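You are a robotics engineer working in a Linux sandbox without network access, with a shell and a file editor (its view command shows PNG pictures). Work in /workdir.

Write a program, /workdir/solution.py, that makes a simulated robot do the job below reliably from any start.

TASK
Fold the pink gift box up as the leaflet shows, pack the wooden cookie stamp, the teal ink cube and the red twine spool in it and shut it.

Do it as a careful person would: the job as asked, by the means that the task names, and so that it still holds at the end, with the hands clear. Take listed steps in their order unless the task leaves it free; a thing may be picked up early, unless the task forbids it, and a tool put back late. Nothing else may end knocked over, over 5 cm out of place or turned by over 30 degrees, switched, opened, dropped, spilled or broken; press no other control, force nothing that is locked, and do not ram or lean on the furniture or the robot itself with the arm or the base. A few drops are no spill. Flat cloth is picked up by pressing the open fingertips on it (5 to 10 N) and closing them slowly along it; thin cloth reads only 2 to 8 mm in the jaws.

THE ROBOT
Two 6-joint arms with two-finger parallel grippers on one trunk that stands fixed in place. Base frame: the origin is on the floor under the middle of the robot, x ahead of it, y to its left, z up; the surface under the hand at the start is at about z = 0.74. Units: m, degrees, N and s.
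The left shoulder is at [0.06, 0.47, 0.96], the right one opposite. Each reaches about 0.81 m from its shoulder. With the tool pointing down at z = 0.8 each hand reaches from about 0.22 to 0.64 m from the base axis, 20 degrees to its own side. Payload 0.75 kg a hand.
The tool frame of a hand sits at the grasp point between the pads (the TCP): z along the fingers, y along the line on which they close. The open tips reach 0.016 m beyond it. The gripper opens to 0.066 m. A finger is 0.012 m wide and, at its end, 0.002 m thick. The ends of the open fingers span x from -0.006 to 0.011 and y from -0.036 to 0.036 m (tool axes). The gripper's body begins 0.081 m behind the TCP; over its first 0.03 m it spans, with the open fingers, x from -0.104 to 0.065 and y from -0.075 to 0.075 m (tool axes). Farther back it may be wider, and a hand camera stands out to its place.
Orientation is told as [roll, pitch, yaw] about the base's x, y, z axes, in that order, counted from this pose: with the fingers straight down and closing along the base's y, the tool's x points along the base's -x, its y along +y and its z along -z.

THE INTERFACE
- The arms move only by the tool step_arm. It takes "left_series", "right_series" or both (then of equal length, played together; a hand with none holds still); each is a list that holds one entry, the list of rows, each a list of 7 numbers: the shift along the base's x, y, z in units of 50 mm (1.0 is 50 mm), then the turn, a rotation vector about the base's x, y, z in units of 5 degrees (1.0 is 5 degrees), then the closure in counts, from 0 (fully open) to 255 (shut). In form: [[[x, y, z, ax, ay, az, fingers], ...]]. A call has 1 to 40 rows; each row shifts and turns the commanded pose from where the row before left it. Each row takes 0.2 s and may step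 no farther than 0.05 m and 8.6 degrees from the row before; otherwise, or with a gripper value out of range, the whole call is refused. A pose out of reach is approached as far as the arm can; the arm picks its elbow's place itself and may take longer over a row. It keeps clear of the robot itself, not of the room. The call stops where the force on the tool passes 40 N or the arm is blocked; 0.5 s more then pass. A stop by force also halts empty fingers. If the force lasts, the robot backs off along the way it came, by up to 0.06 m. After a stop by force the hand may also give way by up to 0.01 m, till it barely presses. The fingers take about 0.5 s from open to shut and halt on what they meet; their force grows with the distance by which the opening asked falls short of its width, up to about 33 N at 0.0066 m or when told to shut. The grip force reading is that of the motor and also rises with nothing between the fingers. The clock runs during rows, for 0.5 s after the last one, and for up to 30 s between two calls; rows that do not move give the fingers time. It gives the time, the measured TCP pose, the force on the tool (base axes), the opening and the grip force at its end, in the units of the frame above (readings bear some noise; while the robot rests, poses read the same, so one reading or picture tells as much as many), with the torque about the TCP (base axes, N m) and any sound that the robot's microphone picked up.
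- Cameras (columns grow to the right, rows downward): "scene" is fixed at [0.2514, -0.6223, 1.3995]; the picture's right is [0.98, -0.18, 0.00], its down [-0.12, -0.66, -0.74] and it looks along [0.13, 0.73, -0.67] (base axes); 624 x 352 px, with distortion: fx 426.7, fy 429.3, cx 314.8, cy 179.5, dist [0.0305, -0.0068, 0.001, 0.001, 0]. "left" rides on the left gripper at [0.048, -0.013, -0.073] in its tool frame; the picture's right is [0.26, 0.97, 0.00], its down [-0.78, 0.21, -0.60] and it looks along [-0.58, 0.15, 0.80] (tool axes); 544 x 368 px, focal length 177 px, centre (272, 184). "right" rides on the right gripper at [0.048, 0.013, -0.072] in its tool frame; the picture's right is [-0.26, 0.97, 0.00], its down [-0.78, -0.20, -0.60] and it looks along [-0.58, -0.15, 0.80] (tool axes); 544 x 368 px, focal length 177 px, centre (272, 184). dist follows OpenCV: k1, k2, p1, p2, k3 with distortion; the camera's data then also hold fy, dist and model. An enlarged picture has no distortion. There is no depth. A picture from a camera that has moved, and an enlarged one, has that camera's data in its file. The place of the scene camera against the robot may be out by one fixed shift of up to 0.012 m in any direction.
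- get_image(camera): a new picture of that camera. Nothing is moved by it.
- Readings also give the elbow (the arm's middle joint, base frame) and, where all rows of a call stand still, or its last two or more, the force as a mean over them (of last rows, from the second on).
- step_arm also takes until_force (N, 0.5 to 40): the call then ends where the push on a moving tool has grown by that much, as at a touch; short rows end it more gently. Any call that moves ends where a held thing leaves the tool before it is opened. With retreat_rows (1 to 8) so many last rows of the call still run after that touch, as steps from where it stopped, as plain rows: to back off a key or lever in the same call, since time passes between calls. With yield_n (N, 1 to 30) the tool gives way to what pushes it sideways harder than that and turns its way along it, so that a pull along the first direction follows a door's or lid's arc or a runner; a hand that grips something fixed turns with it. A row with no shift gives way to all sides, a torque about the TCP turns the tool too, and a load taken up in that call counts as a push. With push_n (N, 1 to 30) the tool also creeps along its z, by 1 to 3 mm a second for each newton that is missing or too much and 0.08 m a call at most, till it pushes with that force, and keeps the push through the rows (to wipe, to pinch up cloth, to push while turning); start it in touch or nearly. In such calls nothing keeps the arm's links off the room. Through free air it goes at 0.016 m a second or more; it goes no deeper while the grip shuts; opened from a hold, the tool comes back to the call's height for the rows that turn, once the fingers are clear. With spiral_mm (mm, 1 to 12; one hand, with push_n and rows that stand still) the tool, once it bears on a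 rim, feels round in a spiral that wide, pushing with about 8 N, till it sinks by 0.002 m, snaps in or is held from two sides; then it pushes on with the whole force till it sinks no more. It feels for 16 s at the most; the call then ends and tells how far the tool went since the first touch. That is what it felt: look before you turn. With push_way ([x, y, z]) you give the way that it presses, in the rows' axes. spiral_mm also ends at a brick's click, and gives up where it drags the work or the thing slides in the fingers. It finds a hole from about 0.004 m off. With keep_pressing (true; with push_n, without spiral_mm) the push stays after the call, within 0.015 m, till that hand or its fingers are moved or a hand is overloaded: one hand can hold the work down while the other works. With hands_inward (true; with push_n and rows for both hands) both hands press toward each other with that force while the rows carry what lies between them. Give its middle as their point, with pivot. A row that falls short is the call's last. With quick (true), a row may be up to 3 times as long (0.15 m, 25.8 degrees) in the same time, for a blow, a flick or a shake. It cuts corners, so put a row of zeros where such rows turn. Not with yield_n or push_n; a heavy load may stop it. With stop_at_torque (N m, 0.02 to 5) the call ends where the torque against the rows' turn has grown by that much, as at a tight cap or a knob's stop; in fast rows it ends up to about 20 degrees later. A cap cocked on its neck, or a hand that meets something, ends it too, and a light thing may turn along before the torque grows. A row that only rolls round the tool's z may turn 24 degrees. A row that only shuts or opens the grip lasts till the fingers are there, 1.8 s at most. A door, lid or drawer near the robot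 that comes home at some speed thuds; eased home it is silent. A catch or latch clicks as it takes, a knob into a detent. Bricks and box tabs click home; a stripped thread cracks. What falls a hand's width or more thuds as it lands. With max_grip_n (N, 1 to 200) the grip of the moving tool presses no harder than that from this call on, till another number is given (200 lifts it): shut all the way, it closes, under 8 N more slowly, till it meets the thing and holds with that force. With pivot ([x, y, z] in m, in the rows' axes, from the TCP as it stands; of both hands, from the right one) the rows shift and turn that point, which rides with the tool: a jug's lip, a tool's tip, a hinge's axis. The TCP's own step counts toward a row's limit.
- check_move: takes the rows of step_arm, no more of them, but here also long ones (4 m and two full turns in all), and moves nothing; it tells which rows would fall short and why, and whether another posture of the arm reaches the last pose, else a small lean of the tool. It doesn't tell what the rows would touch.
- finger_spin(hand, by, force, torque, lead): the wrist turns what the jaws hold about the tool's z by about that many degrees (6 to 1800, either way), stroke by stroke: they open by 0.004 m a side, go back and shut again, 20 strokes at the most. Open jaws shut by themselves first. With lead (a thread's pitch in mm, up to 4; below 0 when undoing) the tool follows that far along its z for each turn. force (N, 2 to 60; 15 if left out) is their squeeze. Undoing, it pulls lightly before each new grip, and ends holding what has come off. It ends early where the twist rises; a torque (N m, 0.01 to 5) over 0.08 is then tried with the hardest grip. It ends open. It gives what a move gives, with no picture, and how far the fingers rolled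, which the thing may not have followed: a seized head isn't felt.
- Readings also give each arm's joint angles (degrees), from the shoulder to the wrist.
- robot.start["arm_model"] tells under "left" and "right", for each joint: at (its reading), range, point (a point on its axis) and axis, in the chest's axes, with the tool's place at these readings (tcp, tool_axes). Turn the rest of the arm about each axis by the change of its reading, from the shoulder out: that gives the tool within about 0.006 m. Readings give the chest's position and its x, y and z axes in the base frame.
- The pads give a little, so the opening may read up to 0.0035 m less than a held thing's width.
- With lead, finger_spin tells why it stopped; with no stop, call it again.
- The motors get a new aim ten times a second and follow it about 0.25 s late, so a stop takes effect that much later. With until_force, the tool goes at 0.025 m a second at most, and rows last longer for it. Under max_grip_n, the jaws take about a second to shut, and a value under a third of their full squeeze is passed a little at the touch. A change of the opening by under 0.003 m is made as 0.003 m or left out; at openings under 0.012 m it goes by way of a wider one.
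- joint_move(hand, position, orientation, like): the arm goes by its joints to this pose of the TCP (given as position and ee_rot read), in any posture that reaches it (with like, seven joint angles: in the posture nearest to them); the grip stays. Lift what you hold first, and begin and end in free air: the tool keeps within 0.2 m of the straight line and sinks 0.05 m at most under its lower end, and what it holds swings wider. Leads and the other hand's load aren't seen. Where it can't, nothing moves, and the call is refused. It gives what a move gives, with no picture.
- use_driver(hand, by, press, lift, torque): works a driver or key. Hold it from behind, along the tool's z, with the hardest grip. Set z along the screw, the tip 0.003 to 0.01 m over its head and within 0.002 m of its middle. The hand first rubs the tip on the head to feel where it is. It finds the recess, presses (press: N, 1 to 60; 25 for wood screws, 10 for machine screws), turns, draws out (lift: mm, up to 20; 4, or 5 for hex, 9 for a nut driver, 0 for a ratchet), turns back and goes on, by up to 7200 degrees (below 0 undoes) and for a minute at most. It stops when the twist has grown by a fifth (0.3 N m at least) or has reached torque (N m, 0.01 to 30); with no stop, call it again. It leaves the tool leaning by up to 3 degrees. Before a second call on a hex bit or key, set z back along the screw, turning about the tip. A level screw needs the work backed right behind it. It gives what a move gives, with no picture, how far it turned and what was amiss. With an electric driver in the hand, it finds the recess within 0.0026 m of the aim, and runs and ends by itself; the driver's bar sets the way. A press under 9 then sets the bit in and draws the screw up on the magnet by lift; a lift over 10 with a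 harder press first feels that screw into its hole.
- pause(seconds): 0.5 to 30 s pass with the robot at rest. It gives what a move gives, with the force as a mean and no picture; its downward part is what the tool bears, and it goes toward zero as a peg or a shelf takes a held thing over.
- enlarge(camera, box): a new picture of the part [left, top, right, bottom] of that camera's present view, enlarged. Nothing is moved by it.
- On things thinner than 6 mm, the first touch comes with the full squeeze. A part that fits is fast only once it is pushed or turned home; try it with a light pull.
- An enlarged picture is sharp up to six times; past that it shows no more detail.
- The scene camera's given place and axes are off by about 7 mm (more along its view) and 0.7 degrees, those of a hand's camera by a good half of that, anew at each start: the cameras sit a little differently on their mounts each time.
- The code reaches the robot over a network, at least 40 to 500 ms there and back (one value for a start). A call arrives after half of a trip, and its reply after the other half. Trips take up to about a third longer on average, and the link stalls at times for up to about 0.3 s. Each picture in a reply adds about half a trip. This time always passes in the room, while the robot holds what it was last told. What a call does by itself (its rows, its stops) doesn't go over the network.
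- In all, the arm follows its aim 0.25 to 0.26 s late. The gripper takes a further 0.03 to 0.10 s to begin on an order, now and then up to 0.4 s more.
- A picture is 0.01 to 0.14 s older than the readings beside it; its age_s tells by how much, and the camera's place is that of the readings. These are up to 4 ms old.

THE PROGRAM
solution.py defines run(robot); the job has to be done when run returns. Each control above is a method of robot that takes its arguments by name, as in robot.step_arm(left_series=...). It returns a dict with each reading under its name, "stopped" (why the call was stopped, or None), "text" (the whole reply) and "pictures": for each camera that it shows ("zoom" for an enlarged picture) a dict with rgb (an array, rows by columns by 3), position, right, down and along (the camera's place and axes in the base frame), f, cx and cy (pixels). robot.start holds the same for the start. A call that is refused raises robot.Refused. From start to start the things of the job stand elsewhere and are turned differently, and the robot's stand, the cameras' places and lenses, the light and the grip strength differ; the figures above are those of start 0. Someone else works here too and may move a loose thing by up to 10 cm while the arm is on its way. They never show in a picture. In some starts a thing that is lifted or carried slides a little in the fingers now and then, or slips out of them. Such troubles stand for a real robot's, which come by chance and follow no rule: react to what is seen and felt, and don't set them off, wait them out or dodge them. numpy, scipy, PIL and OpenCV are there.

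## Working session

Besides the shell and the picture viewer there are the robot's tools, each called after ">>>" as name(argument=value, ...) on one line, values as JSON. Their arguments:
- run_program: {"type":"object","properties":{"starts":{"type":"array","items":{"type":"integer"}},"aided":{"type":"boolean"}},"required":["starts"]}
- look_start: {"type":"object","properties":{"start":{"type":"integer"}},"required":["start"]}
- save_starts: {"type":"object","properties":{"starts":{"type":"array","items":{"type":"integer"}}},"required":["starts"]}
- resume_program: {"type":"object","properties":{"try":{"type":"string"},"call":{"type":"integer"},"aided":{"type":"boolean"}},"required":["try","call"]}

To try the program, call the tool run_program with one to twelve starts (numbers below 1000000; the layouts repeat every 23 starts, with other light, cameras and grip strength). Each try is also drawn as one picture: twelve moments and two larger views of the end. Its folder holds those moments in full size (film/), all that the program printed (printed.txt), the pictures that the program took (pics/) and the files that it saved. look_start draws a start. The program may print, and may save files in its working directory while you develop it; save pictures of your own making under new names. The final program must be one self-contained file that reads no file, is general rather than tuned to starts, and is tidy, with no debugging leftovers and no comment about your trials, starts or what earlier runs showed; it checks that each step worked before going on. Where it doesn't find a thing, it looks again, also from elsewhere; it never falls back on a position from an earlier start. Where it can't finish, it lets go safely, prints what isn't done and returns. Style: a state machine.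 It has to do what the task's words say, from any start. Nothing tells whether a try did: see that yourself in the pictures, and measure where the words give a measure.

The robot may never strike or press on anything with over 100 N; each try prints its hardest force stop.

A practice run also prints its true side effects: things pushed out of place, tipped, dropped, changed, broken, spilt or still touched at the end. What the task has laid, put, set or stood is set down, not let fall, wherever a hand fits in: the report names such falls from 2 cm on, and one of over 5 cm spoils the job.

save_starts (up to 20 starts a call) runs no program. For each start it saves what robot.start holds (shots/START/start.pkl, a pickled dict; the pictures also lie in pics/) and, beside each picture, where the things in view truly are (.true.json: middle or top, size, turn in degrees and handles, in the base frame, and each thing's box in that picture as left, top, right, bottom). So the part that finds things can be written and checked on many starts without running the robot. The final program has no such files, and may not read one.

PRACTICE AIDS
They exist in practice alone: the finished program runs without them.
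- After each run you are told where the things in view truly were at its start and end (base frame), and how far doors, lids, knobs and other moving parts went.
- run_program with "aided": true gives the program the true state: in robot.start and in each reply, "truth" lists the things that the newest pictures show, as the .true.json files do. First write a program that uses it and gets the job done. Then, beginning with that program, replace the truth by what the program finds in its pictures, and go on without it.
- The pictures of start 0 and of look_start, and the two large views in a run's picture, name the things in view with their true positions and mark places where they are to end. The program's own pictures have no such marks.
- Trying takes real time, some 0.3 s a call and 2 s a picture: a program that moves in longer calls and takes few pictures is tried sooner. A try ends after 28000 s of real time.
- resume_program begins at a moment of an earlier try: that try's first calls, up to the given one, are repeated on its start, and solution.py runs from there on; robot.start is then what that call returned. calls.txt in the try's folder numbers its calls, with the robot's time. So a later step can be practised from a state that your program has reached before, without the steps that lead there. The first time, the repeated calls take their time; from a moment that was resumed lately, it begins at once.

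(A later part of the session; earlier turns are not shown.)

```bash
cd /workdir; cat src/f_moves.py
```

```text
def leaning(heading, lean):
    """Direction from the fingertips to the wrist."""
    return turn(Z, heading) @ turn(Y, lean) @ Z


def hand_at(place, point, wrist, closing, finger=0.0):
    """Tip frame for a point (mm) and directions in a frame; finger is that point's offset on the closing line."""
    axes = tool_axes(-np.asarray(wrist, float), np.asarray(closing, float))
    return place @ frame(np.asarray(point, float) * MM, axes) @ frame([0, -finger, 0])


def raised(pose, height):
    return frame(height * Z) @ pose


def pinching(carton, name, along, hand, lean, gap, x, height=0.0):
    """One fingertip stands on the card at a flap's crease, the other lies outward of it."""
    height += 1.5 + 2 * np.sin(np.radians(max(-lean, 0)))
    return Stance(hand_at(carton.crease(name), (x, along, height), leaning(0, lean), hand * X, -hand * gap / 2), gap)


def backed(pose, distance):
    return pose @ frame([0, 0, -distance])


def pinch_courses(carton, name, length, along, roll):
    x = max(length * np.cos(np.radians(carton.angles[name])) - 63.3, -5)
    for hand in (1, -1):
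        steps = [(2, x, 45), (2, x + 3, 25), (2, x + 1, 5), (2, x, 5), (2, x, 0), (-roll / 2, x, 0), (-roll, x, 0)]
        yield [pinching(carton, name, along, hand, lean, OPEN_GAP, x, height) for lean, x, height in steps]


def pinch_up(body, carton, name, length, along, roll):
    """Lift a flap a little: the outer fingertip pinches its edge, and the hand rolls in about the inner one."""
    arm, crease, load = body.left, carton.crease(name), -24 * Z
    course = body.begin(arm, pinch_courses(carton, name, length, along, roll), carton, list(PANELS))
    hand = np.sign(course[0].pose[:3, 1] @ crease[:3, 0])
    body.go({arm: course[1:3]}, 0.08)
    body.go({arm: course[3:4]}, 0.1)
    body.settle(arm)
    body.go({arm: course[4:5]}, 0.02)
    body.press(arm, load)
    body.squeeze(arm, (length - 9) * MM, 6, max_grip_n=6)
    gap = arm.gap
    x = (apply(inverse(crease), arm.pose[:3, 3])[0] - gap / 2) / MM
    rolling = [pinching(carton, name, along, hand, -lean, gap, x).pose for lean in (0, 2, *np.linspace(4, roll, 6))]
    body.move(arm, rolling, 0.05, push=load)
    body.call("pause", seconds=3)
    body.move(arm, rolling[-2:-5:-1], 0.05, push=load / 3)
    body.squeeze(arm, OPEN_GAP, 3)
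    body.move(arm, [raised(arm.target, 0.003), pinching(carton, name, along, hand, 0, OPEN_GAP, x + 4, 45).pose])


def front_stance(carton, tip, lean, skew, hand, gap, push=np.zeros(3)):
    """A hand over the front wall, with its outer fingertip at a point (mm) and a force in the crease's frame."""
    crease = carton.crease("front")
    pose = hand_at(crease, np.add(tip, (0, -26, 0)), turn(Y, lean) @ turn(X, skew) @ Z, hand * slope(-lean), hand * max(gap, CARD) / 2)
    return Stance(pose, gap, crease[:3, :3] @ push)


FRONT_HANDS = list(product((0, 14, -14, 26, -26), (1, -1)))
FRONT_PANELS = ["front", "base", "left front ear", "right front ear"]


def erect_courses(carton):
    """The fingers get around the creased front wall, grip it and turn it past upright."""
    rest = np.radians(carton.angles["front"])
    for hand in FRONT_HANDS:
        def under(x, z):
            return front_stance(carton, (x, 0, z), 45, *hand, 0.03)

        def gripping(angle, gap=0.0, radius=41):
            return front_stance(carton, turn(Y, -angle) @ [radius, 0, -1.5 - gap / 2 / MM], 90 - angle, *hand, gap)

        yield Course(start=[under(85, 50)], near=[under(68, 6)],
                     grip=[under(61 * (np.cos(rest) - np.sin(rest)) + 9, 6), gripping(45)],
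                     turn=[gripping(angle) for angle in np.linspace(56, 115, 6)],
                     back=[gripping(angle) for angle in np.linspace(102, 66, 4)],
                     leave=[gripping(66, 0.03, radius) for radius in (41, 90)])


def over_courses(carton, top, radius=55):
    """One fingertip gets behind the raised front wall and pushes it in; far over, its flat ears give way."""
    rest = min(carton.angles["front"], 82)
    for hand in FRONT_HANDS:
        def pushing(angle, force=0.0, off=0.0):
            lean = np.interp(angle, (90, 160), (8, 19))
            tip = turn(Y, -angle) @ [radius, 0, -1.5]
            if angle < 90 - lean:
                tip = turn(Y, -angle) @ [62.7, 0, -1.5] - (62.7 - radius) * leaning(0, lean)
            return front_stance(carton, tip + off * X, lean, *hand, 0.03 + off * MM, force * slope(angle + 90))

        first = pushing(rest, off=12)
        yield Course(start=[first._replace(pose=raised(first.pose, 0.04))], near=[first],
                     push=[pushing(angle, (angle - rest) / 12) for angle in np.linspace(rest, min(top, 140), 7)],
                     force=[pushing(angle, (angle - 126) / 3) for angle in np.arange(top, 147, -4)[::-1]],
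                     back=[*(pushing(angle) for angle in (145, 125, 105, 88) if angle < top), pushing(85, off=10)],
                     leave=[first._replace(pose=raised(pushing(85, off=12).pose, 0.04))])


def flap_courses(carton, side):
    """The open fingertips come down on a flat side."""
    s = sign_of(side)
    for heading, lean, x, roll in product((90, 70, 50, 110), (30, 20), (0, 14), (90, 270, 60, 240, 120, 300)):
        pose = carton.base @ frame([x * MM, s * 0.182, CARD], hand_axes(s * heading, lean, roll))
        yield [Stance(raised(pose, height), OPEN_GAP) for height in (0.04, 0.006, 0)]


def hold_down(body, carton, side, force=18):
    arm = body.arms[side]
    course = body.travel(arm, flap_courses(carton, side), carton, side_panels_of(side)[:3])
    body.go({arm: course[1:2]}, 0.1)
    body.go({arm: course[2:]}, 0.02)
    body.press(arm, -force * Z)


def hand_axes(heading, lean, roll):
    """Tool axes for a hand that leans toward a heading; at no roll the fingers close in the plane of the lean."""
    return turn(Z, heading) @ turn(Y, lean) @ turn(Z, roll - 90) @ DOWN


FINGER_EDGES = np.array([(*(finger_size(depth) * turn(Z, angle)[:2, 0]), -depth)
                         for depth in range(0, 60, 2) for angle in range(0, 360, 30)]) * MM


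def against(carton, name, point, axes):
    """The shut hand's tip frame over a point (mm) of a flap, with the fingers just touching its outer face."""
    flap = carton.flap(name)
    pose = frame(apply(flap, np.array([*point, 0]) * MM), carton.base[:3, :3] @ axes)
    beyond, height = carton.beside(name, apply(pose, FINGER_EDGES))
    return frame(-flap[:3, 2] * (height[beyond < 0].max() + CARD / 2)) @ pose


def sign_of(side):
    return 1 if side == "left" else -1


def ear_courses(carton, side, end, top=152):
    """The shut fingertips get behind an ear, low down, swing it in (to the ninth stance) and let it come back."""
    name, s = f"{side} {end} ear", sign_of(side)
    point = (45, -15 * np.sign(carton.crease(name)[2, 1]))
    angles = [*np.linspace(carton.angles[name], top, 7), top - 25, top - 55]
    shares = np.clip(np.array(angles) / top, 0, 1)
    states = [carton.bent({name: angle, end: (1 - k) * carton.angles[end] + k * 92}) for angle, k in zip(angles, shares)]
    choices = {"back": ((62, 75), (110, 128, 146), (32, 40, 48), (24, 36)),
               "front": ((110, 140), (72, 90), (8, 20, 32), (30, 42))}[end]
    for h0, h1, l0, l1, roll, twist in product(*choices, (0, 180), (0, 35, -35)):
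        poses = [against(state, name, point, hand_axes(s * (h0 + k * (h1 - h0)), l0 + k * (l1 - l0), roll + twist))
                 for state, k in zip(states, shares)]
        first, last = (frame(-0.012 * states[k].flap(name)[:3, 2]) @ poses[k] for k in (0, -1))
        yield [Stance(pose, 0) for pose in (backed(first, 0.05), first, *poses, backed(last, 0.05))]


def slope(angle):
    """Direction in a crease's frame, so many degrees up from outward."""
    return turn(Y, -angle) @ X


def on_inner(outer, curl, radius, off=1.5):
    """A point (mm, in the outer wall's crease frame) over the inner wall, for two angles of the rolled side."""
    inner = outer + curl
    return 63.1 * slope(outer) + 6.6 * slope(outer + curl / 2) + radius * slope(inner) + off * slope(inner - 90)


def side_stance(carton, side, tip, lean, gap, finger, hand, twist=0):
    """A hand that leans outward over a side, its lower (-1) or upper (1) fingertip at a point."""
    crease, s = carton.crease(side + " outer"), sign_of(side)
    return Stance(hand_at(crease, tip + [0, 14 * s, 0], turn(X, -8 * s) @ leaning(0, lean),
                          hand * turn(Z, twist) @ slope(-lean), -hand * finger * gap / 2), gap)


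def curl_courses(carton, side, lean=45, overlap=22):
    """The lower finger slips under a side's raised edge (third stance), then curls the side up and inward."""
    def lifting(outer, curl):
        if outer + curl < 90 - lean:
            return on_inner(outer, curl, 61) - overlap * leaning(0, lean)
        return on_inner(outer, curl, 61 - overlap, 2.5)

    shapes = [(12, 6), (22, 13), (32, 21), (45, 31), (60, 42), (76, 53), (90, 66)]
    tips = np.array([(152, 0, 60), (144, 0, 18), *(lifting(*shape) for shape in shapes)])
    for hand in (1, -1):
        yield [side_stance(carton, side, tip, lean, OPEN_GAP, -1, hand) for tip in tips]


def roll_courses(carton, side, radius=42, depth=32):
    """The upper fingertip folds the inner wall over while the lower one keeps the outer wall hard against the ears,
    which would else get in the way. Then the first rises a little as they close, so that the tabs slide over the
    floor to their slots, and a twist about the ridge drives them in."""
    outer, curl = carton.angles[side + " outer"], min(carton.angles[side + " top"] + carton.angles[side + " inner"], 110)
    for first_lean, twist, hand in product((30, 22), (0, 7, -7), (1, -1)):
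        def pushing(outer, curl, off=3):
            return side_stance(carton, side, on_inner(outer, curl, radius, off), first_lean, OPEN_GAP, 1, hand, twist)

        def pinching(tip, lean):
            gap = max((-0.5 - tip[0]) / np.cos(np.radians(lean)), ([-3, 0, 64] - tip) @ slope(-lean))
            return side_stance(carton, side, tip, lean, gap * MM, 1, hand, twist)

        def seating(lean):
            sine, cosine = np.sin(np.radians(-lean)), np.cos(np.radians(lean))
            gap = (9.5 + depth * sine) / cosine
            tip = np.array([-8, 0, 63.1 - depth * cosine - gap * sine])
            return side_stance(carton, side, tip, lean, gap * MM, 1, hand, twist)

        first, folded = pushing(outer, curl, 22), on_inner(90, 145, radius)
        yield Course(
            start=[first._replace(pose=backed(first.pose, 0.05))], near=[first],
            push=[pushing(*shape) for shape in np.linspace((outer, curl), (90, 85), 6)],
            fold=[pinching(on_inner(90, curl, radius), lean) for curl, lean in np.linspace((100, first_lean), (145, -12), 6)],
            close=[pinching(np.array([x, 0, z]), lean) for x, z, lean in np.linspace((*folded[::2], -12), (-10, 33, -4), 5)],
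            seat=[seating(lean) for lean in (-2, -7, -12, -17)])


def wing_courses(carton, place, top=144):
    """The left hand grips the lifted wing, slides the blank to a place by it, and there raises the back wall."""
    def swung(angle, straighten=0, place=place):
        keys = (0, 45, 70, 105, 135)
        lid, wing = np.interp(angle, keys, (0, 0, 0, 0, -3)), np.interp(angle, keys, (45, 30, 19, 6, 0))
        return Carton(place, {"back": angle, "lid": lid, "left wing": -straighten if straighten else wing})

    resting = Carton(place, {"back": 78, "left wing": -3})
    for skew, hand in product((-18, -9, 0), (1, -1)):
        def under(x, z):
            return Stance(hand_at(carton.crease("left wing"), (x, -12, z), leaning(1.1 * skew, 45),
                                  hand * leaning(1.1 * skew, -45), -hand * 0.025), 0.05)

        def holding(state, out=0.0, gap=0.0):
            pose = hand_at(state.flap("left wing"), (36, -12, 0), turn(Z, skew) @ X, hand * Z)
            return Stance(backed(pose, out), gap)

        stops = [holding(swung(0, place=stop)) for stop in np.linspace(carton.place, place, 5)]
        yield Course(
            start=[under(80, 50)], near=[under(64, 3)], grip=[under(44, 2), stops[0]], slide=stops[1:],
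            swing=[holding(swung(angle)) for angle in np.linspace(9, top, 15)],
            back=[holding(swung(*shape)) for shape in ((130, 4), (115, 10), (100, 16), (85, 20))],
            rest=[holding(resting)], leave=[holding(resting, out, 0.04) for out in (0, 0.04)])


WING_PANELS = ["left wing", "lid", "tuck", "back"]


def raise_back_wall(body, carton, place):
    """Tells whether the fingers got hold of the wing."""
    arm = body.left
    course = approach(body, arm, wing_courses(carton, place), carton, WING_PANELS, 4)
    body.go({arm: course.grip}, 0.04, max_grip_n=30)
    body.squeeze(arm, 0, 5)
    if arm.gap < 0.0012:
        body.go({arm: course.grip[:1] + course.near + course.start}, 0.06)
        return False
    body.go({arm: course.slide}, 0.06)
    blank = Carton(place)
    blank.coming = [blank.bent({"back": angle}) for angle in range(70, 151, 10)]
    hold_down(body, blank, "right")
    body.go({arm: course.swing}, 0.06)
    body.call("pause", seconds=5)
    body.go({arm: course.back}, 0.06)
    body.call("pause", seconds=2)
    body.go({arm: course.rest}, 0.06)
    body.squeeze(arm, 0.04, 3)
    body.go({arm: course.leave}, 0.1)
    body.move(body.right, [raised(body.right.target, height) for height in (0.003, 0.06)])
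    return True


def erect_front_wall(body, carton):
    arm = body.left
    course = approach(body, arm, erect_courses(carton), carton, FRONT_PANELS)
    body.go({arm: course.grip}, 0.04, max_grip_n=200)
    body.squeeze(arm, 0, 4)
    body.go({arm: course.turn}, 0.04)
    body.call("pause", seconds=3)
    body.go({arm: course.back}, 0.04)
    body.go({arm: course.leave}, 0.08)


def push_front_wall(body, carton, top):
    """Push the front wall in to an angle, and let it spring back."""
    arm = body.left
    course = approach(body, arm, over_courses(carton, top), carton, FRONT_PANELS)
    body.go({arm: course.push}, 0.04)
    for stance in course.force:
        body.go({arm: [stance]}, 0.02)
        body.call("pause", seconds=2)
        if np.linalg.norm(arm.force) > 28:
            break
    body.call("pause", seconds=5)
    body.go({arm: course.back + course.leave}, 0.06)


def drag_courses(carton, places):
    """The upright fingertips come down on the flat left side (third stance) and take the box through some places."""
    for heading in (0, 180):
        poses = [hand_at(lying(*place), (0, 138, 3), Z, turn(Z, heading) @ X) for place in (carton.place, *places)]
        yield [Stance(pose, OPEN_GAP) for pose in (raised(poses[0], 0.04), raised(poses[0], 0.006), *poses)]


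def drag(body, carton, places, force=22):
    arm = body.left
    course = body.begin(arm, drag_courses(carton, places), carton, side_panels_of("left")[:3], 3)
    body.go({arm: course[1:2]}, 0.1)
    body.settle(arm)
    body.go({arm: course[2:3]}, 0.02)
    body.press(arm, -force * Z)
    stances = []
    for old, new in zip(course[2:], course[3:]):
        way = (new.pose - old.pose)[:3, 3]
        push = -force * Z + 0.45 * force * way / max(np.linalg.norm(way), 0.005)
        stances += [Stance(blend(old.pose, new.pose, share), OPEN_GAP, push) for share in (0.05, 1)]
    body.go({arm: stances}, 0.05)
    body.press(arm, -force * Z)
    body.move(arm, [raised(arm.target, 0.003), raised(arm.target, 0.04)])


def push_ear(body, arm, carton, side, end, top=156):
    course = body.travel(arm, ear_courses(carton, side, end, top), carton, [f"{side} {end} ear"])
    body.go({arm: course[1:2]}, 0.08)
    body.settle(arm)
    body.go({arm: course[2:9]}, 0.04)
    body.call("pause", seconds=4)
    body.go({arm: course[9:]}, 0.04)


def lid_courses(carton, side, height):
    """The fingers reach over a wing, one on each face, as far as the lid."""
    s = sign_of(side)
    for pitch, hand in product((10, 22), (1, -1)):
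        pose = hand_at(carton.flap("lid"), (height, s * 55, 0), turn(Z, -s * pitch) @ Y * s, hand * Z)
        yield [Stance(backed(pose, 0.1), 0.05), Stance(pose, 0.05)]


def carry_courses(carton, places):
    """The fingers come down over the tuck, grip the lid, draw it upright and slide the box through some places."""
    stops = [carton.place]
    for place in places:
        stops += list(np.linspace(stops[-1], place, int(abs(place[2] - stops[-1][2]) / 0.4) + 2)[1:])
    leant = apply(inverse(carton.base) @ carton.flap("lid"), [0.12, 0, 0])[0] / MM
    for lean, hand in product((0, 22, 45, -22), (1, -1)):
        def holding(place, x, z, gap=0.0, out=0.0):
            pose = hand_at(lying(*place), (x, 1.2 * lean, z), leaning(90, lean), hand * X)
            return Stance(backed(pose, out), gap)

        yield Course(start=[holding(stops[0], leant, 153, OPEN_GAP, 0.1)], down=[holding(stops[0], leant, 153, OPEN_GAP)],
                     upright=[holding(stops[0], 68, 153, 0.012)],
                     carry=[*(holding(stop, 70, 156) for stop in stops), holding(stops[-1], 70, 153)],
                     leave=[holding(stops[-1], leant, 153, OPEN_GAP, out) for out in (0, 0.1)])


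def carry(body, carton, places):
    arm = body.left
    course = body.begin(arm, carry_courses(carton, places), carton, ["lid", "tuck", "left wing", "right wing"], 2)
    body.go({arm: course.down}, 0.08)
    body.go({arm: course.upright}, 0.04)
    body.settle(arm)
    body.squeeze(arm, 0, 6, max_grip_n=30)
    body.go({arm: course.carry}, 0.06)
    body.squeeze(arm, 0.012, 3)
    body.go({arm: course.leave}, 0.1)


class Hold:
    """A hand that grips a panel of the box and keeps it down."""

    def __init__(self, body, arm, carton, panel):
        self.body, self.arm, self.carton, self.panel = body, arm, carton, panel
        self.grasp = inverse(carton.panel(panel)) @ arm.target

    def pose(self, carton):
        return carton.panel(self.panel) @ self.grasp

    def take(self, poses, force=0, speed=0.05):
        self.body.move(self.arm, poses, speed, gap=0, push=-force * Z)

    def shift(self, old, new, force):
        """Slide the box over the table from one place to another, and bear down on it again."""
        grasp = inverse(lying(*old)) @ self.arm.target
        self.body.press(self.arm, -1 * Z)
        self.take([lying(*place) @ grasp for place in np.linspace(old, new, 5)[1:]], 1)
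        self.body.press(self.arm, -force * Z)

    def let_go(self, way):
        self.body.press(self.arm, 0 * Z)
        self.body.squeeze(self.arm, 0.04, 3)
        self.body.move(self.arm, [backed(self.arm.target, way)])


def grip_lid(body, carton, side, force, height=48):
    """The right hand grips the lid from one side and bears down along it."""
    arm = body.right
    course = body.begin(arm, lid_courses(carton, side, height), carton, ["lid", side + " wing"])
    body.go({arm: course[1:]}, 0.06)
    body.settle(arm)
    body.squeeze(arm, 0, 7, max_grip_n=30)
    body.press(arm, -force * carton.flap("back")[:3, 0])
    return Hold(body, arm, carton, "lid")


def pull_upright(hold, carton, aim):
    """Draw the upright lid to where the back wall has an angle, while the load keeps the base from sliding."""
    hold.take([hold.pose(carton.bent({"back": aim, "lid": 90 - aim}))], 12, 0.015)


def side_panels_of(side):
    return [f"{side} {name}" for name in ("outer", "top", "inner", "front ear", "back ear")]


def curl_side(body, hold, carton, side):
    """The holding hand tips the box so that a side's edge rises; the left hand gets under it and curls it up."""
    arm, s = body.left, sign_of(side)
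    course = body.travel(arm, curl_courses(carton, side), carton, side_panels_of(side))
    level, pivot = hold.arm.target, carton.base @ frame([0, -s * 0.0933, 0])
    hold.take([pivot @ frame(axes=turn(X, s * 10)) @ inverse(pivot) @ level], 0, 0.03)
    body.go({arm: course[1:2]}, 0.06)
    body.settle(arm)
    body.go({arm: course[2:3]}, 0.04)
    hold.take([level], 12, 0.03)
    body.go({arm: course[3:]}, 0.04)
    body.call("pause", seconds=4)
    body.go({arm: course[5:-1][::-1]}, 0.05)
    body.move(arm, [frame(carton.base[:3, 1] * s * 0.04 + 0.03 * Z) @ arm.target])


def roll_side(body, carton, side):
    """Fold a side's inner wall over the ears and pinch it till its tabs click."""
    arm, clicks = body.left, body.clicks
    course = body.travel(arm, roll_courses(carton, side), carton, side_panels_of(side))
    body.go({arm: course.near}, 0.06)
    body.settle(arm)
    body.go({arm: course.push + course.fold}, 0.04, max_grip_n=200)
    body.call("pause", seconds=3)
    for force in (8, 12, 16, 16, 20, 20):
        body.go({arm: course.close}, 0.015)
        body.go({arm: [course.seat[0]._replace(gap=0)]}, 0.02)
        body.press(arm, -force * Z)
        body.go({arm: [stance._replace(gap=0, push=-force * Z) for stance in course.seat[1:]]}, 0.02)
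        body.call("pause", seconds=2)
        body.press(arm, -3 * Z)
        body.squeeze(arm, 0.034, 3)
        if body.clicks >= clicks + 2:
            break
    body.move(arm, [course.seat[0].pose, backed(course.seat[0].pose, 0.08)], 0.08)


def rounding(angle, radius, off=0.0):
    """Where (mm, in a crease's frame) a fingertip pushes a flap of the lid, which gives way a little."""
    return turn(Y, -angle) @ [radius, 0, -2.5 - off] + [0, 0, 4 * np.sin(np.radians(max(angle, 0)))]


def round_courses(carton, name, skews, closing, radius=42):
    """One fingertip gets behind a flap of the lid and takes it round, while the other stays behind the lid."""
    crease, rest = carton.crease(name), carton.angles[name]
    for skew, hand in product(skews, (1, -1)):
        def leading(angle, off=0.0, behind=7):
            tip = rounding(angle, radius, off)
            gap = max(tip[2] + behind, 0) * MM
            return Stance(hand_at(crease, tip, turn(Z, skew) @ X, hand * Z, hand * gap / 2), gap)

        first, last = leading(rest, 16), leading(0.45 * closing[-1], 0, 14)
        yield Course(
            start=[first._replace(pose=backed(first.pose, 0.05))], near=[first],
            push=[leading(angle) for angle in np.linspace(rest, 90, 7)],
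            close=[leading(angle, 0, 2) for angle in closing],
            release=[*(leading(angle, 0, 3) for angle in closing[-2::-1]), leading(90, 0, 8), last],
            leave=[last._replace(pose=backed(last.pose, 0.06))])


def approach(body, arm, courses, carton, touched, still=None):
    """Bring a hand exactly to the near stance of the best of some courses, and give that course."""
    course = body.begin(arm, courses, carton, touched, still)
    body.go({arm: course.near}, 0.08)
    body.settle(arm)
    return course


def bend_tuck(body, carton):
    """Crease the tuck no further than leaves it spring to press on the front wall."""
    arm = body.left
    course = approach(body, arm, round_courses(carton, "tuck", (0, 25, -25), (105, 120)), carton, ["tuck", "lid"], 10)
    body.follow(arm, [course.push[k] for k in (1, 1, 2, 2, 2, 3, 3, 4, 5, 6)] + course.close, 0.04, max_grip_n=200)
    body.call("pause", seconds=4)
    body.go({arm: course.release + course.leave}, 0.06)


def flatten_wing(body, arm, carton, side):
    """Pinch a wing flat on the lid and keep hold of both; gives the course for letting go."""
    name, skews = side + " wing", -sign_of(side) * np.array([0, 15, 30, 45])
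    courses = round_courses(carton, name, skews, (105, 120, 135, 150, 165, 178))
    course = approach(body, arm, courses, carton, [name, "lid"], 10)
    body.go({arm: course.push + course.close}, 0.04, max_grip_n=200)
    body.squeeze(arm, 0, 4)
    return course


def shut_courses(carton, radius=38):
    """One fingertip takes the tuck round till the wings stop it. The fingers grip the corner between lid and tuck
    and swing it down till the tuck is in; then the one on the lid presses it home."""
    rest = carton.angles["lid"]
    for steep, sideways, hand in product((38, 46), (0, 20, -20), (1, -1)):
        def leaned(place, tip, steep, offset):
            wrist = turn(slope(90 - steep), sideways) @ slope(-steep)
            return hand_at(place, tip, wrist, hand * slope(90 - steep), hand * offset)

        def leading(angle, off=0.0):
            tip = rounding(angle, radius, off)
            gap = np.clip((tip[2] + 9) * MM / np.cos(np.radians(steep)), 0, OPEN_GAP)
            return Stance(leaned(carton.crease("tuck"), tip, steep, gap / 2), gap)

        corner = turn(Y, -115) @ [radius, 0, -1.5]
        width = (corner[2] + 1.5) / np.cos(np.radians(steep))
        spot = [115, 0, 0] + corner - width * slope(90 - steep)

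        def cornering(lid, steep=steep, gap=0.0, force=0.0):
            back = np.interp(lid, (rest, 70), (carton.angles["back"], 90))
            pose = leaned(carton.bent({"back": back, "lid": lid}).flap("lid"), spot, steep, -(gap or width * MM) / 2)
            return Stance(pose, gap, -force * Z)

        first, last = leading(carton.angles["tuck"], 14), cornering(90, 90, OPEN_GAP)
        yield Course(
            start=[first._replace(pose=backed(first.pose, 0.05))], near=[first],
            push=[*(leading(angle) for angle in np.linspace(carton.angles["tuck"], 100, 4)),
                  cornering(rest, gap=width * MM + 0.003)],
            swing=[cornering(lid, force=4) for lid in np.linspace(rest, 70, 7)],
            press=[cornering(71, steep + 18, width * MM + 0.008), cornering(74, steep + 34, OPEN_GAP),
                   cornering(80, 87, OPEN_GAP), last],
            leave=[last._replace(pose=raised(last.pose, 0.06))])


def grip_corner(body, carton):
    """The left hand takes the corner between lid and tuck; gives the course for shutting."""
    arm = body.left
    course = approach(body, arm, shut_courses(carton), carton, ["lid", "tuck"], 6)
    body.follow(arm, course.push[1:], 0.04, 1.5)
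    body.squeeze(arm, 0, 6, max_grip_n=10)
    return course


def swing_lid_shut(body, course):
    arm = body.left
    for stance in course.swing[::2] + course.press:
        body.go({arm: [stance]}, 0.04)
    body.press(arm, -10 * Z)
    body.call("pause", seconds=6)
    body.go({arm: course.leave}, 0.05)


def steps_between(old, new):
    """Frames that lead from one to another in steps too short for anything to pass through the box unnoticed."""
    distance, angle = apart(old, new)
    count = int(max(distance / 0.025, angle / 10)) + 1
    return [blend(old, new, (k + 1) / count) for k in range(count)]


def transfer_course(item, grasp, places, height):
    """The stances that take an item, in a grasp, through some frames of its top; it is carried at a height."""
    def holding(place, gap=item.width * MM, out=0.0):
        return Stance(backed(place @ grasp, out), gap)

    source, goal, loose = places[0], places[-1], (item.width + 9) * MM
    way = [raised(place, TABLE + ITEM_HEIGHT + height - place[2, 3]) for place in places]
    way[1:] = [place for old, new in zip(way, way[1:]) for place in steps_between(old, new)]
    return Course(start=[holding(source, OPEN_GAP, 0.07)], near=[holding(source, OPEN_GAP, 0.02)],
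                  grip=[holding(source, OPEN_GAP)], carry=[holding(place) for place in way],
                  lower=[holding(raised(goal, 0.012))], place=[holding(raised(goal, -0.001))],
                  leave=[holding(goal, loose), holding(raised(goal, 0.03), loose), holding(way[-2], loose)])


def grasp_at(heading, lean, hand):
    """Tip frame, in that of an item's top, with the fingers level on two sides of it."""
    return frame([0, 0, -0.011], hand_axes(heading, lean, 90 * hand))


def headings(item):
    return range(0, 360, 90 if item.width == item.size else 30)


def fetch_courses(item, source, relays):
    """The right hand brings an item to one of some relays: spots on the table, each with a turn of the item."""
    for relay, heading, lean, hand in product(relays, headings(item), (0, 15, 28, 40), (1, -1)):
        yield transfer_course(item, grasp_at(heading, lean, hand), [source, relayed(source, *relay)], 0.036)


def relayed(source, spot, spin):
    return frame([*spot, TABLE + ITEM_HEIGHT], turn(Z, spin) @ source[:3, :3])


def stow_courses(item, source, carton):
    """The left hand sets an item on its spot in the box, leaning toward the front and clear of the lid."""
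    side = np.sign(apply(inverse(carton.base), source[:3, 3])[1])
    for heading, hand, wide in product(headings(item), (1, -1), (100, 150)):
        def at(x, y):
            return carton.base @ frame([x * MM, y * MM, CARD + ITEM_HEIGHT], turn(Z, 180 - heading))

        places = [source, at(item.spot[0] - 50, side * wide), at(item.spot[0] - 15, item.spot[1]), at(*item.spot)]
        yield transfer_course(item, grasp_at(heading, item.lean, hand), places, 0.078)


def transfer(body, arm, item, course):
    """Tells whether the item was in the fingers up to its goal."""
    def holds():
        return abs(arm.gap / MM - item.width) < 7

    body.go({arm: course.near}, 0.08)
    body.settle(arm)
    body.go({arm: course.grip}, 0.04)
    body.squeeze(arm, 0, 6, max_grip_n=25)
    if holds():
        body.move(arm, [stance.pose for stance in course.carry + course.lower], 0.09)
    if not holds():
        body.squeeze(arm, (item.width + 12) * MM, 3)
        body.move(arm, [raised(arm.target, TABLE + 0.1 - arm.target[2, 3])])
        return False
    body.settle(arm)
    body.move(arm, [course.place[0].pose], 0.03)
    body.squeeze(arm, course.leave[0].gap, 4)
    body.go({arm: course.leave}, 0.08)
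    return True
```

```bash
cd /workdir; cat src/d_vision.py
```

```text
class View:
    """A picture with its camera; a hand's view keeps the arm's reading for later correction."""

    def __init__(self, picture, arm=None):
        self.rgb = picture["rgb"].astype(np.float32)
        self.focal = np.array([picture["f"], picture.get("fy", picture["f"])])
        self.centre = np.array([picture["cx"], picture["cy"]]) - 0.5
        self.dist = picture.get("dist", np.zeros(5))
        axes = np.column_stack([picture["right"], picture["down"], picture["along"]])
        self.pose = frame(picture["position"], Rotation.from_matrix(axes).as_matrix())
        self.arm = arm
        if arm:
            self.q = arm.q.copy()
            self.seat = inverse(arm.chain.forward(self.q)) @ self.pose
            self.pose = self.corrected(arm.offset, arm.mount)
        self.white = self.table_colour()
        self.colour = cv2.GaussianBlur(self.rgb, (0, 0), 0.6) / self.white
        red, green, blue = self.colour.transpose(2, 0, 1)
        pink = (red + 0.8 * blue - 1.8 * green - 0.045 * np.maximum(1 - red, 0)) / (red + green + blue + 0.1) / 0.115
        glare = (self.rgb[..., 0] > 249) & (self.rgb[..., 1] < 243)
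        self.pink = np.clip(np.where(glare, np.maximum(pink, (blue - 1.02 * green) / 0.075), pink), -0.15, 1)
        dark = cv2.morphologyEx((self.colour.max(-1) < 0.36).astype(np.uint8), cv2.MORPH_OPEN, np.ones((5, 5)))
        self.blind = cv2.dilate(cv2.morphologyEx(dark, cv2.MORPH_CLOSE, np.ones((11, 11))), np.ones((7, 7)))
        self.evidence = np.where(self.blind, 0, self.pink - 0.45)

    def table_colour(self):
        pixels = self.rgb[::4, ::4].reshape(-1, 3) + 1
        red, green, blue = pixels.T
        pale = (green > 90) & (red < 1.18 * green) & (red > 0.95 * green) & (blue > 0.76 * green) & (red < 252)
        return np.median(pixels[pale], 0) if pale.sum() > 200 else np.array([195, 184, 166], np.float32)

    def corrected(self, offset, mount):
        seat = frame(self.seat[:3, 3] + mount[:3], rotation(mount[3:]) @ self.seat[:3, :3])
        return self.arm.chain.forward(self.q + offset) @ seat

    def riding(self, tip):
        """The camera's frame when its hand's fingertips are elsewhere."""
        return tip @ inverse(self.arm.chain.forward(self.q + self.arm.offset)) @ self.pose

    def project(self, points, pose=None):
        """Pixels of points in the base frame."""
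        pose = self.pose if pose is None else pose
        local = (points - pose[:3, 3]) @ pose[:3, :3]
        flat = local[..., :2] / np.maximum(local[..., 2:], 1e-3)
        r2 = np.minimum((flat ** 2).sum(-1, keepdims=True), 2.0)
        return self.centre + self.focal * flat * (1 + self.dist[0] * r2 + self.dist[1] * r2 ** 2)

    def sample(self, image, pixels, outside=0.0):
        return map_coordinates(image, [pixels[..., 1], pixels[..., 0]], np.float32, order=1, cval=outside)

    def shows(self, pixels):
        return self.sample(self.blind, pixels, 1) < 0.5


def units(vectors):
    return vectors / (np.linalg.norm(vectors, axis=-1, keepdims=True) + 1e-12)


def dots(a, b):
    return (a * b).sum(-1)


def first_hits(carton, eye, points):
    """How far beyond each point the line of sight through it first meets the box."""
    shares = np.full(len(points), np.inf)
    for name, (normals, distances) in BORDERS.items():
        back = inverse(carton.panel(name))
        start, way = apply(back, eye), (points - eye) @ back[:3, :3].T
        share = -start[2] / (way[:, 2] + 1e-12)
        inside = ((start[:2] + share[:, None] * way[:, :2]) @ normals.T - distances).max(1) < 0
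        shares = np.where(inside & (share > 0), np.minimum(share, shares), shares)
    return (shares - 1) * np.linalg.norm(points - eye, axis=1)


class Rims:
    """The borders at which a view should show the box's pink ending: against the room, or at the pale cut edge."""

    def __init__(self, view, carton, pose=None, names=PANELS, anywhere=False):
        self.view, pose = view, view.pose if pose is None else pose
        eye, chosen = pose[:3, 3], np.isin(RIM_PANELS, [list(PANELS).index(name) for name in names])
        self.panels, self.local, cut = RIM_PANELS[chosen], RIM_POINTS[chosen], RIM_CUT[chosen]
        axes = np.array([carton.panel(name)[:3, :3] for name in PANELS])[self.panels]
        points, normals, faces = self.points(carton), dots(axes, RIM_NORMALS[chosen, None]), axes[..., 2]
        sight, tangents = units(eye - points), cross(faces, normals)
        across = units(cross(sight, tangents))
        across *= np.sign(dots(across, normals))[:, None]
        shift = np.where(cut[:, None], np.sign(dots(faces, sight))[:, None] * faces, across) * CARD / 2
        points = points + shift
        depth = (points - eye) @ pose[:3, 2]
        pixel = depth[:, None] / view.focal[0]
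        strip = cut * (dots(normals, sight) > 0) * np.abs(dots(faces, across)) * CARD
        rays = np.concatenate([points, points - 2 * pixel * across, points + (2.5 * pixel + strip[:, None]) * across])
        here, inside, outside = first_hits(carton, eye, rays).reshape(3, -1)
        pixels = view.project(points, pose)
        along = view.project(points + 1e-4 * tangents, pose) - pixels
        out = units(along[:, ::-1] * [1, -1])
        out *= np.sign(dots(view.project(points + 1e-4 * across, pose) - pixels, out))[:, None]
        good = (depth > 0.03) & (here > -0.004) & np.isfinite(inside) & (anywhere | view.shows(pixels))
        good &= (np.isinf(outside) | (strip > 1.3 * pixel[:, 0])) & (cut | (np.abs(dots(faces, sight)) > 0.1))
        self.local = self.local + dots(axes.transpose(0, 2, 1), shift[:, None])
        self.pixels, self.out, self.across = pixels, out, across
        self.keep(good)

    def keep(self, chosen):
        for name in ("panels", "local", "pixels", "out", "across"):
            setattr(self, name, getattr(self, name)[chosen])

    def points(self, carton):
        frames = np.array([carton.panel(name) for name in PANELS])[self.panels]
        return dots(frames[:, :3, :3], self.local[:, None]) + frames[:, :3, 3]

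    def drops(self, reach):
        """Pixel offsets across the borders, and how much the pink falls off at each."""
        steps = np.arange(-reach - 2.5, reach + 2.6, 0.5)
        line = self.pixels[:, None] + self.out[:, None] * steps[:, None]
        pink = self.view.sample(self.view.pink, line)
        return steps[3:-3], (pink[:, :-6] - pink[:, 6:]) * self.view.shows(line[:, 3:-3])

    def support(self, reach=1.5):
        """For each point, from 0 to 1, how well the picture bears it out."""
        steps, drops = self.drops(reach)
        return np.clip(drops[:, np.abs(steps) <= reach].max(1) / 0.4, 0, 1)

    def snap(self, reach):
        """Move the pixels to the borders that the picture shows nearby, and drop those without one."""
        steps, drops = self.drops(reach)
        rows = np.arange(len(drops))[:, None]
        best = 2 + (np.minimum(drops, 0.6) * np.exp(-(steps / (2 * reach)) ** 2))[:, 2:-2].argmax(1)
        near = np.clip(best[:, None] + np.arange(-4, 5), 0, len(steps) - 1)
        peak = drops[rows, near].max(1)
        weights = np.maximum(drops[rows, near] - 0.4 * peak[:, None], 1e-6)
        self.pixels = self.pixels + self.out * (dots(weights, steps[near]) / weights.sum(1))[:, None]
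        self.keep(peak > 0.25)
        return self

    def misses(self, carton, pose):
        return dots(self.view.project(self.points(carton), pose) - self.pixels, self.out)


def robust_fit(residuals, start, spread, scale, rounds=6, prior=None):
    """Gauss-Newton with outlier weights and a prior of the given spread."""
    x = np.array(start, float)
    prior = x.copy() if prior is None else prior
    for _ in range(rounds):
        miss = residuals(x)
        jac = np.column_stack([(residuals(x + 1e-5 * e) - miss) / 1e-5 for e in np.eye(len(x))])
        weight = 1 / (1 + (miss / scale) ** 2) / scale ** 2
        normal = jac.T @ (jac * weight[:, None]) + np.diag(1 / spread ** 2)
        x -= np.linalg.solve(normal, jac.T @ (weight * miss) + (x - prior) / spread ** 2)
    return x


def drifted(pose, drift):
    return frame(pose[:3, 3] + drift[:3], rotation(drift[3:]) @ pose[:3, :3])


def lock_on(view, carton):
    """The borders of the flat blank in one view, found by letting its camera drift toward them."""
    drift = np.zeros(6)
    carton = sweep([view], sweep([view], carton, PANELS, 0.06, 12, 0.012), PANELS, 0.015, 4.5, 0.005)
    for reach in (14, 7, 3):
        rims = Rims(view, carton, drifted(view.pose, drift)).snap(reach)
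        if len(rims.pixels) < 25:
            return None
        drift = robust_fit(lambda x: rims.misses(carton, drifted(view.pose, x)), drift,
                           np.r_[[0.004] * 3, [0.03] * 3], max(0.5, reach / 4), 4, np.zeros(6))
    return rims if np.median(np.abs(rims.misses(carton, drifted(view.pose, drift)))) < 0.5 else None


def calibrate(arms, found, place):
    """Fit joint offsets, camera mounts and the blank's place to its borders in many views; gives place and misfit."""
    slot = {arm: 3 + 13 * k for k, arm in enumerate(arms)}
    x = np.concatenate([place] + [np.r_[arm.offset, arm.mount, 0] for arm in arms])
    prior = np.r_[place, np.zeros(13 * len(arms))]
    per_arm = np.r_[np.radians([0.5, 0.5, 0.5, 2, 2, 2]), [0.004] * 3, np.radians([0.4] * 3), 0.5]
    spread = np.concatenate([[0.05, 0.05, 0.2]] + [per_arm] * len(arms))

    def misses(x):
        blank, own = Carton(x[:3]), {arm: x[first:] for arm, first in slot.items()}
        return np.concatenate([rims.misses(blank, rims.view.corrected(*own[rims.view.arm][:12].reshape(2, 6)))
                               + own[rims.view.arm][12] for rims in found])

    for scale in (8, 2, 0.8):
        x = robust_fit(misses, x, spread, scale, 3, prior)
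    for arm, first in slot.items():
        offset, arm.mount = x[first:first + 12].reshape(2, 6)
        arm.aim, arm.offset = arm.aim + offset - arm.offset, offset
    return x[:3], np.median(np.abs(misses(x)))


def sweep(views, carton, names, span, spin, step):
    """The place, within a span (m) and a spin (degrees), at which the pink in some views suits the box best."""
    shifts, yaws = np.arange(-span, span + 1e-6, step), np.arange(-spin, spin + 1e-6, 300 * step)
    grid = np.array(list(product(shifts, shifts, [0])))
    scores = np.zeros((len(yaws), len(grid)))
    for view in views:
        rims = Rims(view, carton, names=names, anywhere=True)
        rims.keep(slice(None, None, 3))
        points = rims.points(carton) - carton.base[:3, 3]
        for k, yaw in enumerate(yaws):
            for s in (1, -1):
                probes = (points - s * 0.7 * step * rims.across) @ turn(Z, yaw).T + carton.base[:3, 3]
                scores[k] += s * view.sample(view.evidence, view.project(probes + grid[:, None])).sum(1)
    k, best = np.unravel_index(scores.argmax(), scores.shape)
    return Carton(carton.place + [*grid[best, :2], np.radians(yaws[k])], carton.angles)


def silhouette(view, carton):
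    mask = np.zeros(view.pink.shape, np.uint8)
    for name, panel in PANELS.items():
        corners = apply(carton.panel(name), np.c_[panel[3], np.zeros(len(panel[3]))] * MM)
        if ((corners - view.pose[:3, 3]) @ view.pose[:3, 2]).min() > 0.01:
            cv2.fillConvexPoly(mask, np.round(view.project(corners) * 4).astype(np.int32), 1, shift=2)
    return mask


def scan(views, carton, name, angles):
    """The box with one crease at that of some angles which the views bear out best, by its borders and its area."""
    def score(angle):
        bent = carton.bent({name: angle})
        return sum((Rims(view, bent, names=carton.shown).support(2) - 0.45).sum()
                   + (silhouette(view, bent) * view.evidence).sum() / 40 for view in views)

    expected = carton.angles[name]
    return carton.bent({name: max(angles, key=lambda angle: score(angle) - abs(angle - expected) / 15)})


def refine(views, carton, names, reaches):
    """Fit the place and the angles of the named panels to their borders; each camera may be a little off."""
    free = [name for name in names if name != "base"]
    prior = np.r_[carton.place, [carton.angles[name] for name in free], np.zeros(3 * len(views))]
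    spread = np.r_[0.004, 0.004, 0.03, [PLAY.get(name.split()[-1], 1.5) for name in free], [0.0002] * 3 * len(views)]

    def state(x):
        poses = [frame(drift) @ view.pose for view, drift in zip(views, x[3 + len(free):].reshape(-1, 3))]
        return Carton(x[:3], carton.angles | dict(zip(free, x[3:]))), poses

    def misses(x):
        box, poses = state(x)
        return np.concatenate([rims.misses(box, pose) for rims, pose in zip(found, poses)])

    x = prior
    for reach in reaches:
        box, poses = state(x)
        found = [Rims(view, box, pose, names).snap(reach) for view, pose in zip(views, poses)]
        x = robust_fit(misses, x, spread, max(0.7, reach / 3), 3, prior)
    return state(x)[0]


PLAY = {"outer": 1.0, "top": 0.3, "inner": 0.3, "lid": 1.5, "back": 3, "front": 2.5, "wing": 4, "tuck": 1.0}


def agreement(views, carton, names, reach=2):
    """The share of the named panels' borders that the views bear out, and how many points they could show."""
    support = np.concatenate([Rims(view, carton, names=names).support(reach) for view in views])
    return support.sum() / max(len(support), 1), len(support)


def unexplained(views, carton):
    """The share of the pink around the box that its silhouette does not cover."""
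    inside = outside = 1
    for view in views:
        pink, mask = (view.evidence > 0.15).astype(np.uint8), silhouette(view, carton)
        patches = cv2.connectedComponents(cv2.erode(pink, np.ones((3, 3))))[1]
        joined = np.isin(patches, patches[mask > 0]) & (patches > 0)
        inside, outside = inside + joined.sum(), outside + (joined > cv2.dilate(mask, np.ones((7, 7)))).sum()
    return outside / inside


def track(views, carton, doubts):
    """Find the box again: first its place, by the panels that are sure, then each doubtful crease within its range.
    Gives how well the views bear it out, and the box."""
    unsure = [kin for name in doubts for kin in family(name)]
    sure, found = [name for name in carton.shown if name not in unsure], []
    for search, enough in ((None, 0.7), ((0.13, 45, 0.013), 0.3), ((0.21, 180, 0.015), 0)):
        box = sweep(views, carton, sure, *search) if search else carton
        fits = [refine(views, sweep(views, box, sure, 0.016, 6, 0.004), sure, (8, 5, 3)), refine(views, box, sure, (4, 3))]
        box = max(fits, key=lambda fit: agreement(views, fit, sure, 1)[0] - unexplained(views, fit))
        for name in list(doubts) * min(len(doubts), 2):
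            box = scan(views, box, name, np.arange(doubts[name][0], doubts[name][1] + 1, 5))
        box = refine(views, box, box.shown, (5, 3, 2))
        found.append((agreement(views, box, box.shown)[0] - 2 * unexplained(views, box), box))
        if max(share for share, _ in found) > enough:
            break
    return max(found, key=lambda pair: pair[0])


def vagueness(lens, pose, carton, names):
    """How poorly a camera at this pose would tell the box's place and the angles of the named creases."""
    rims = Rims(lens, carton, pose, carton.shown)
    changes = [carton.moved(carton.place + step) for step in np.diag([MM, MM, 0.008])]
    changes += [carton.bent({name: carton.angles[name] + 2}) for name in names]
    jac = np.column_stack([rims.misses(change, pose) for change in changes])
    return np.trace(np.linalg.inv(jac.T @ jac + 0.1 * np.eye(len(changes))))
```

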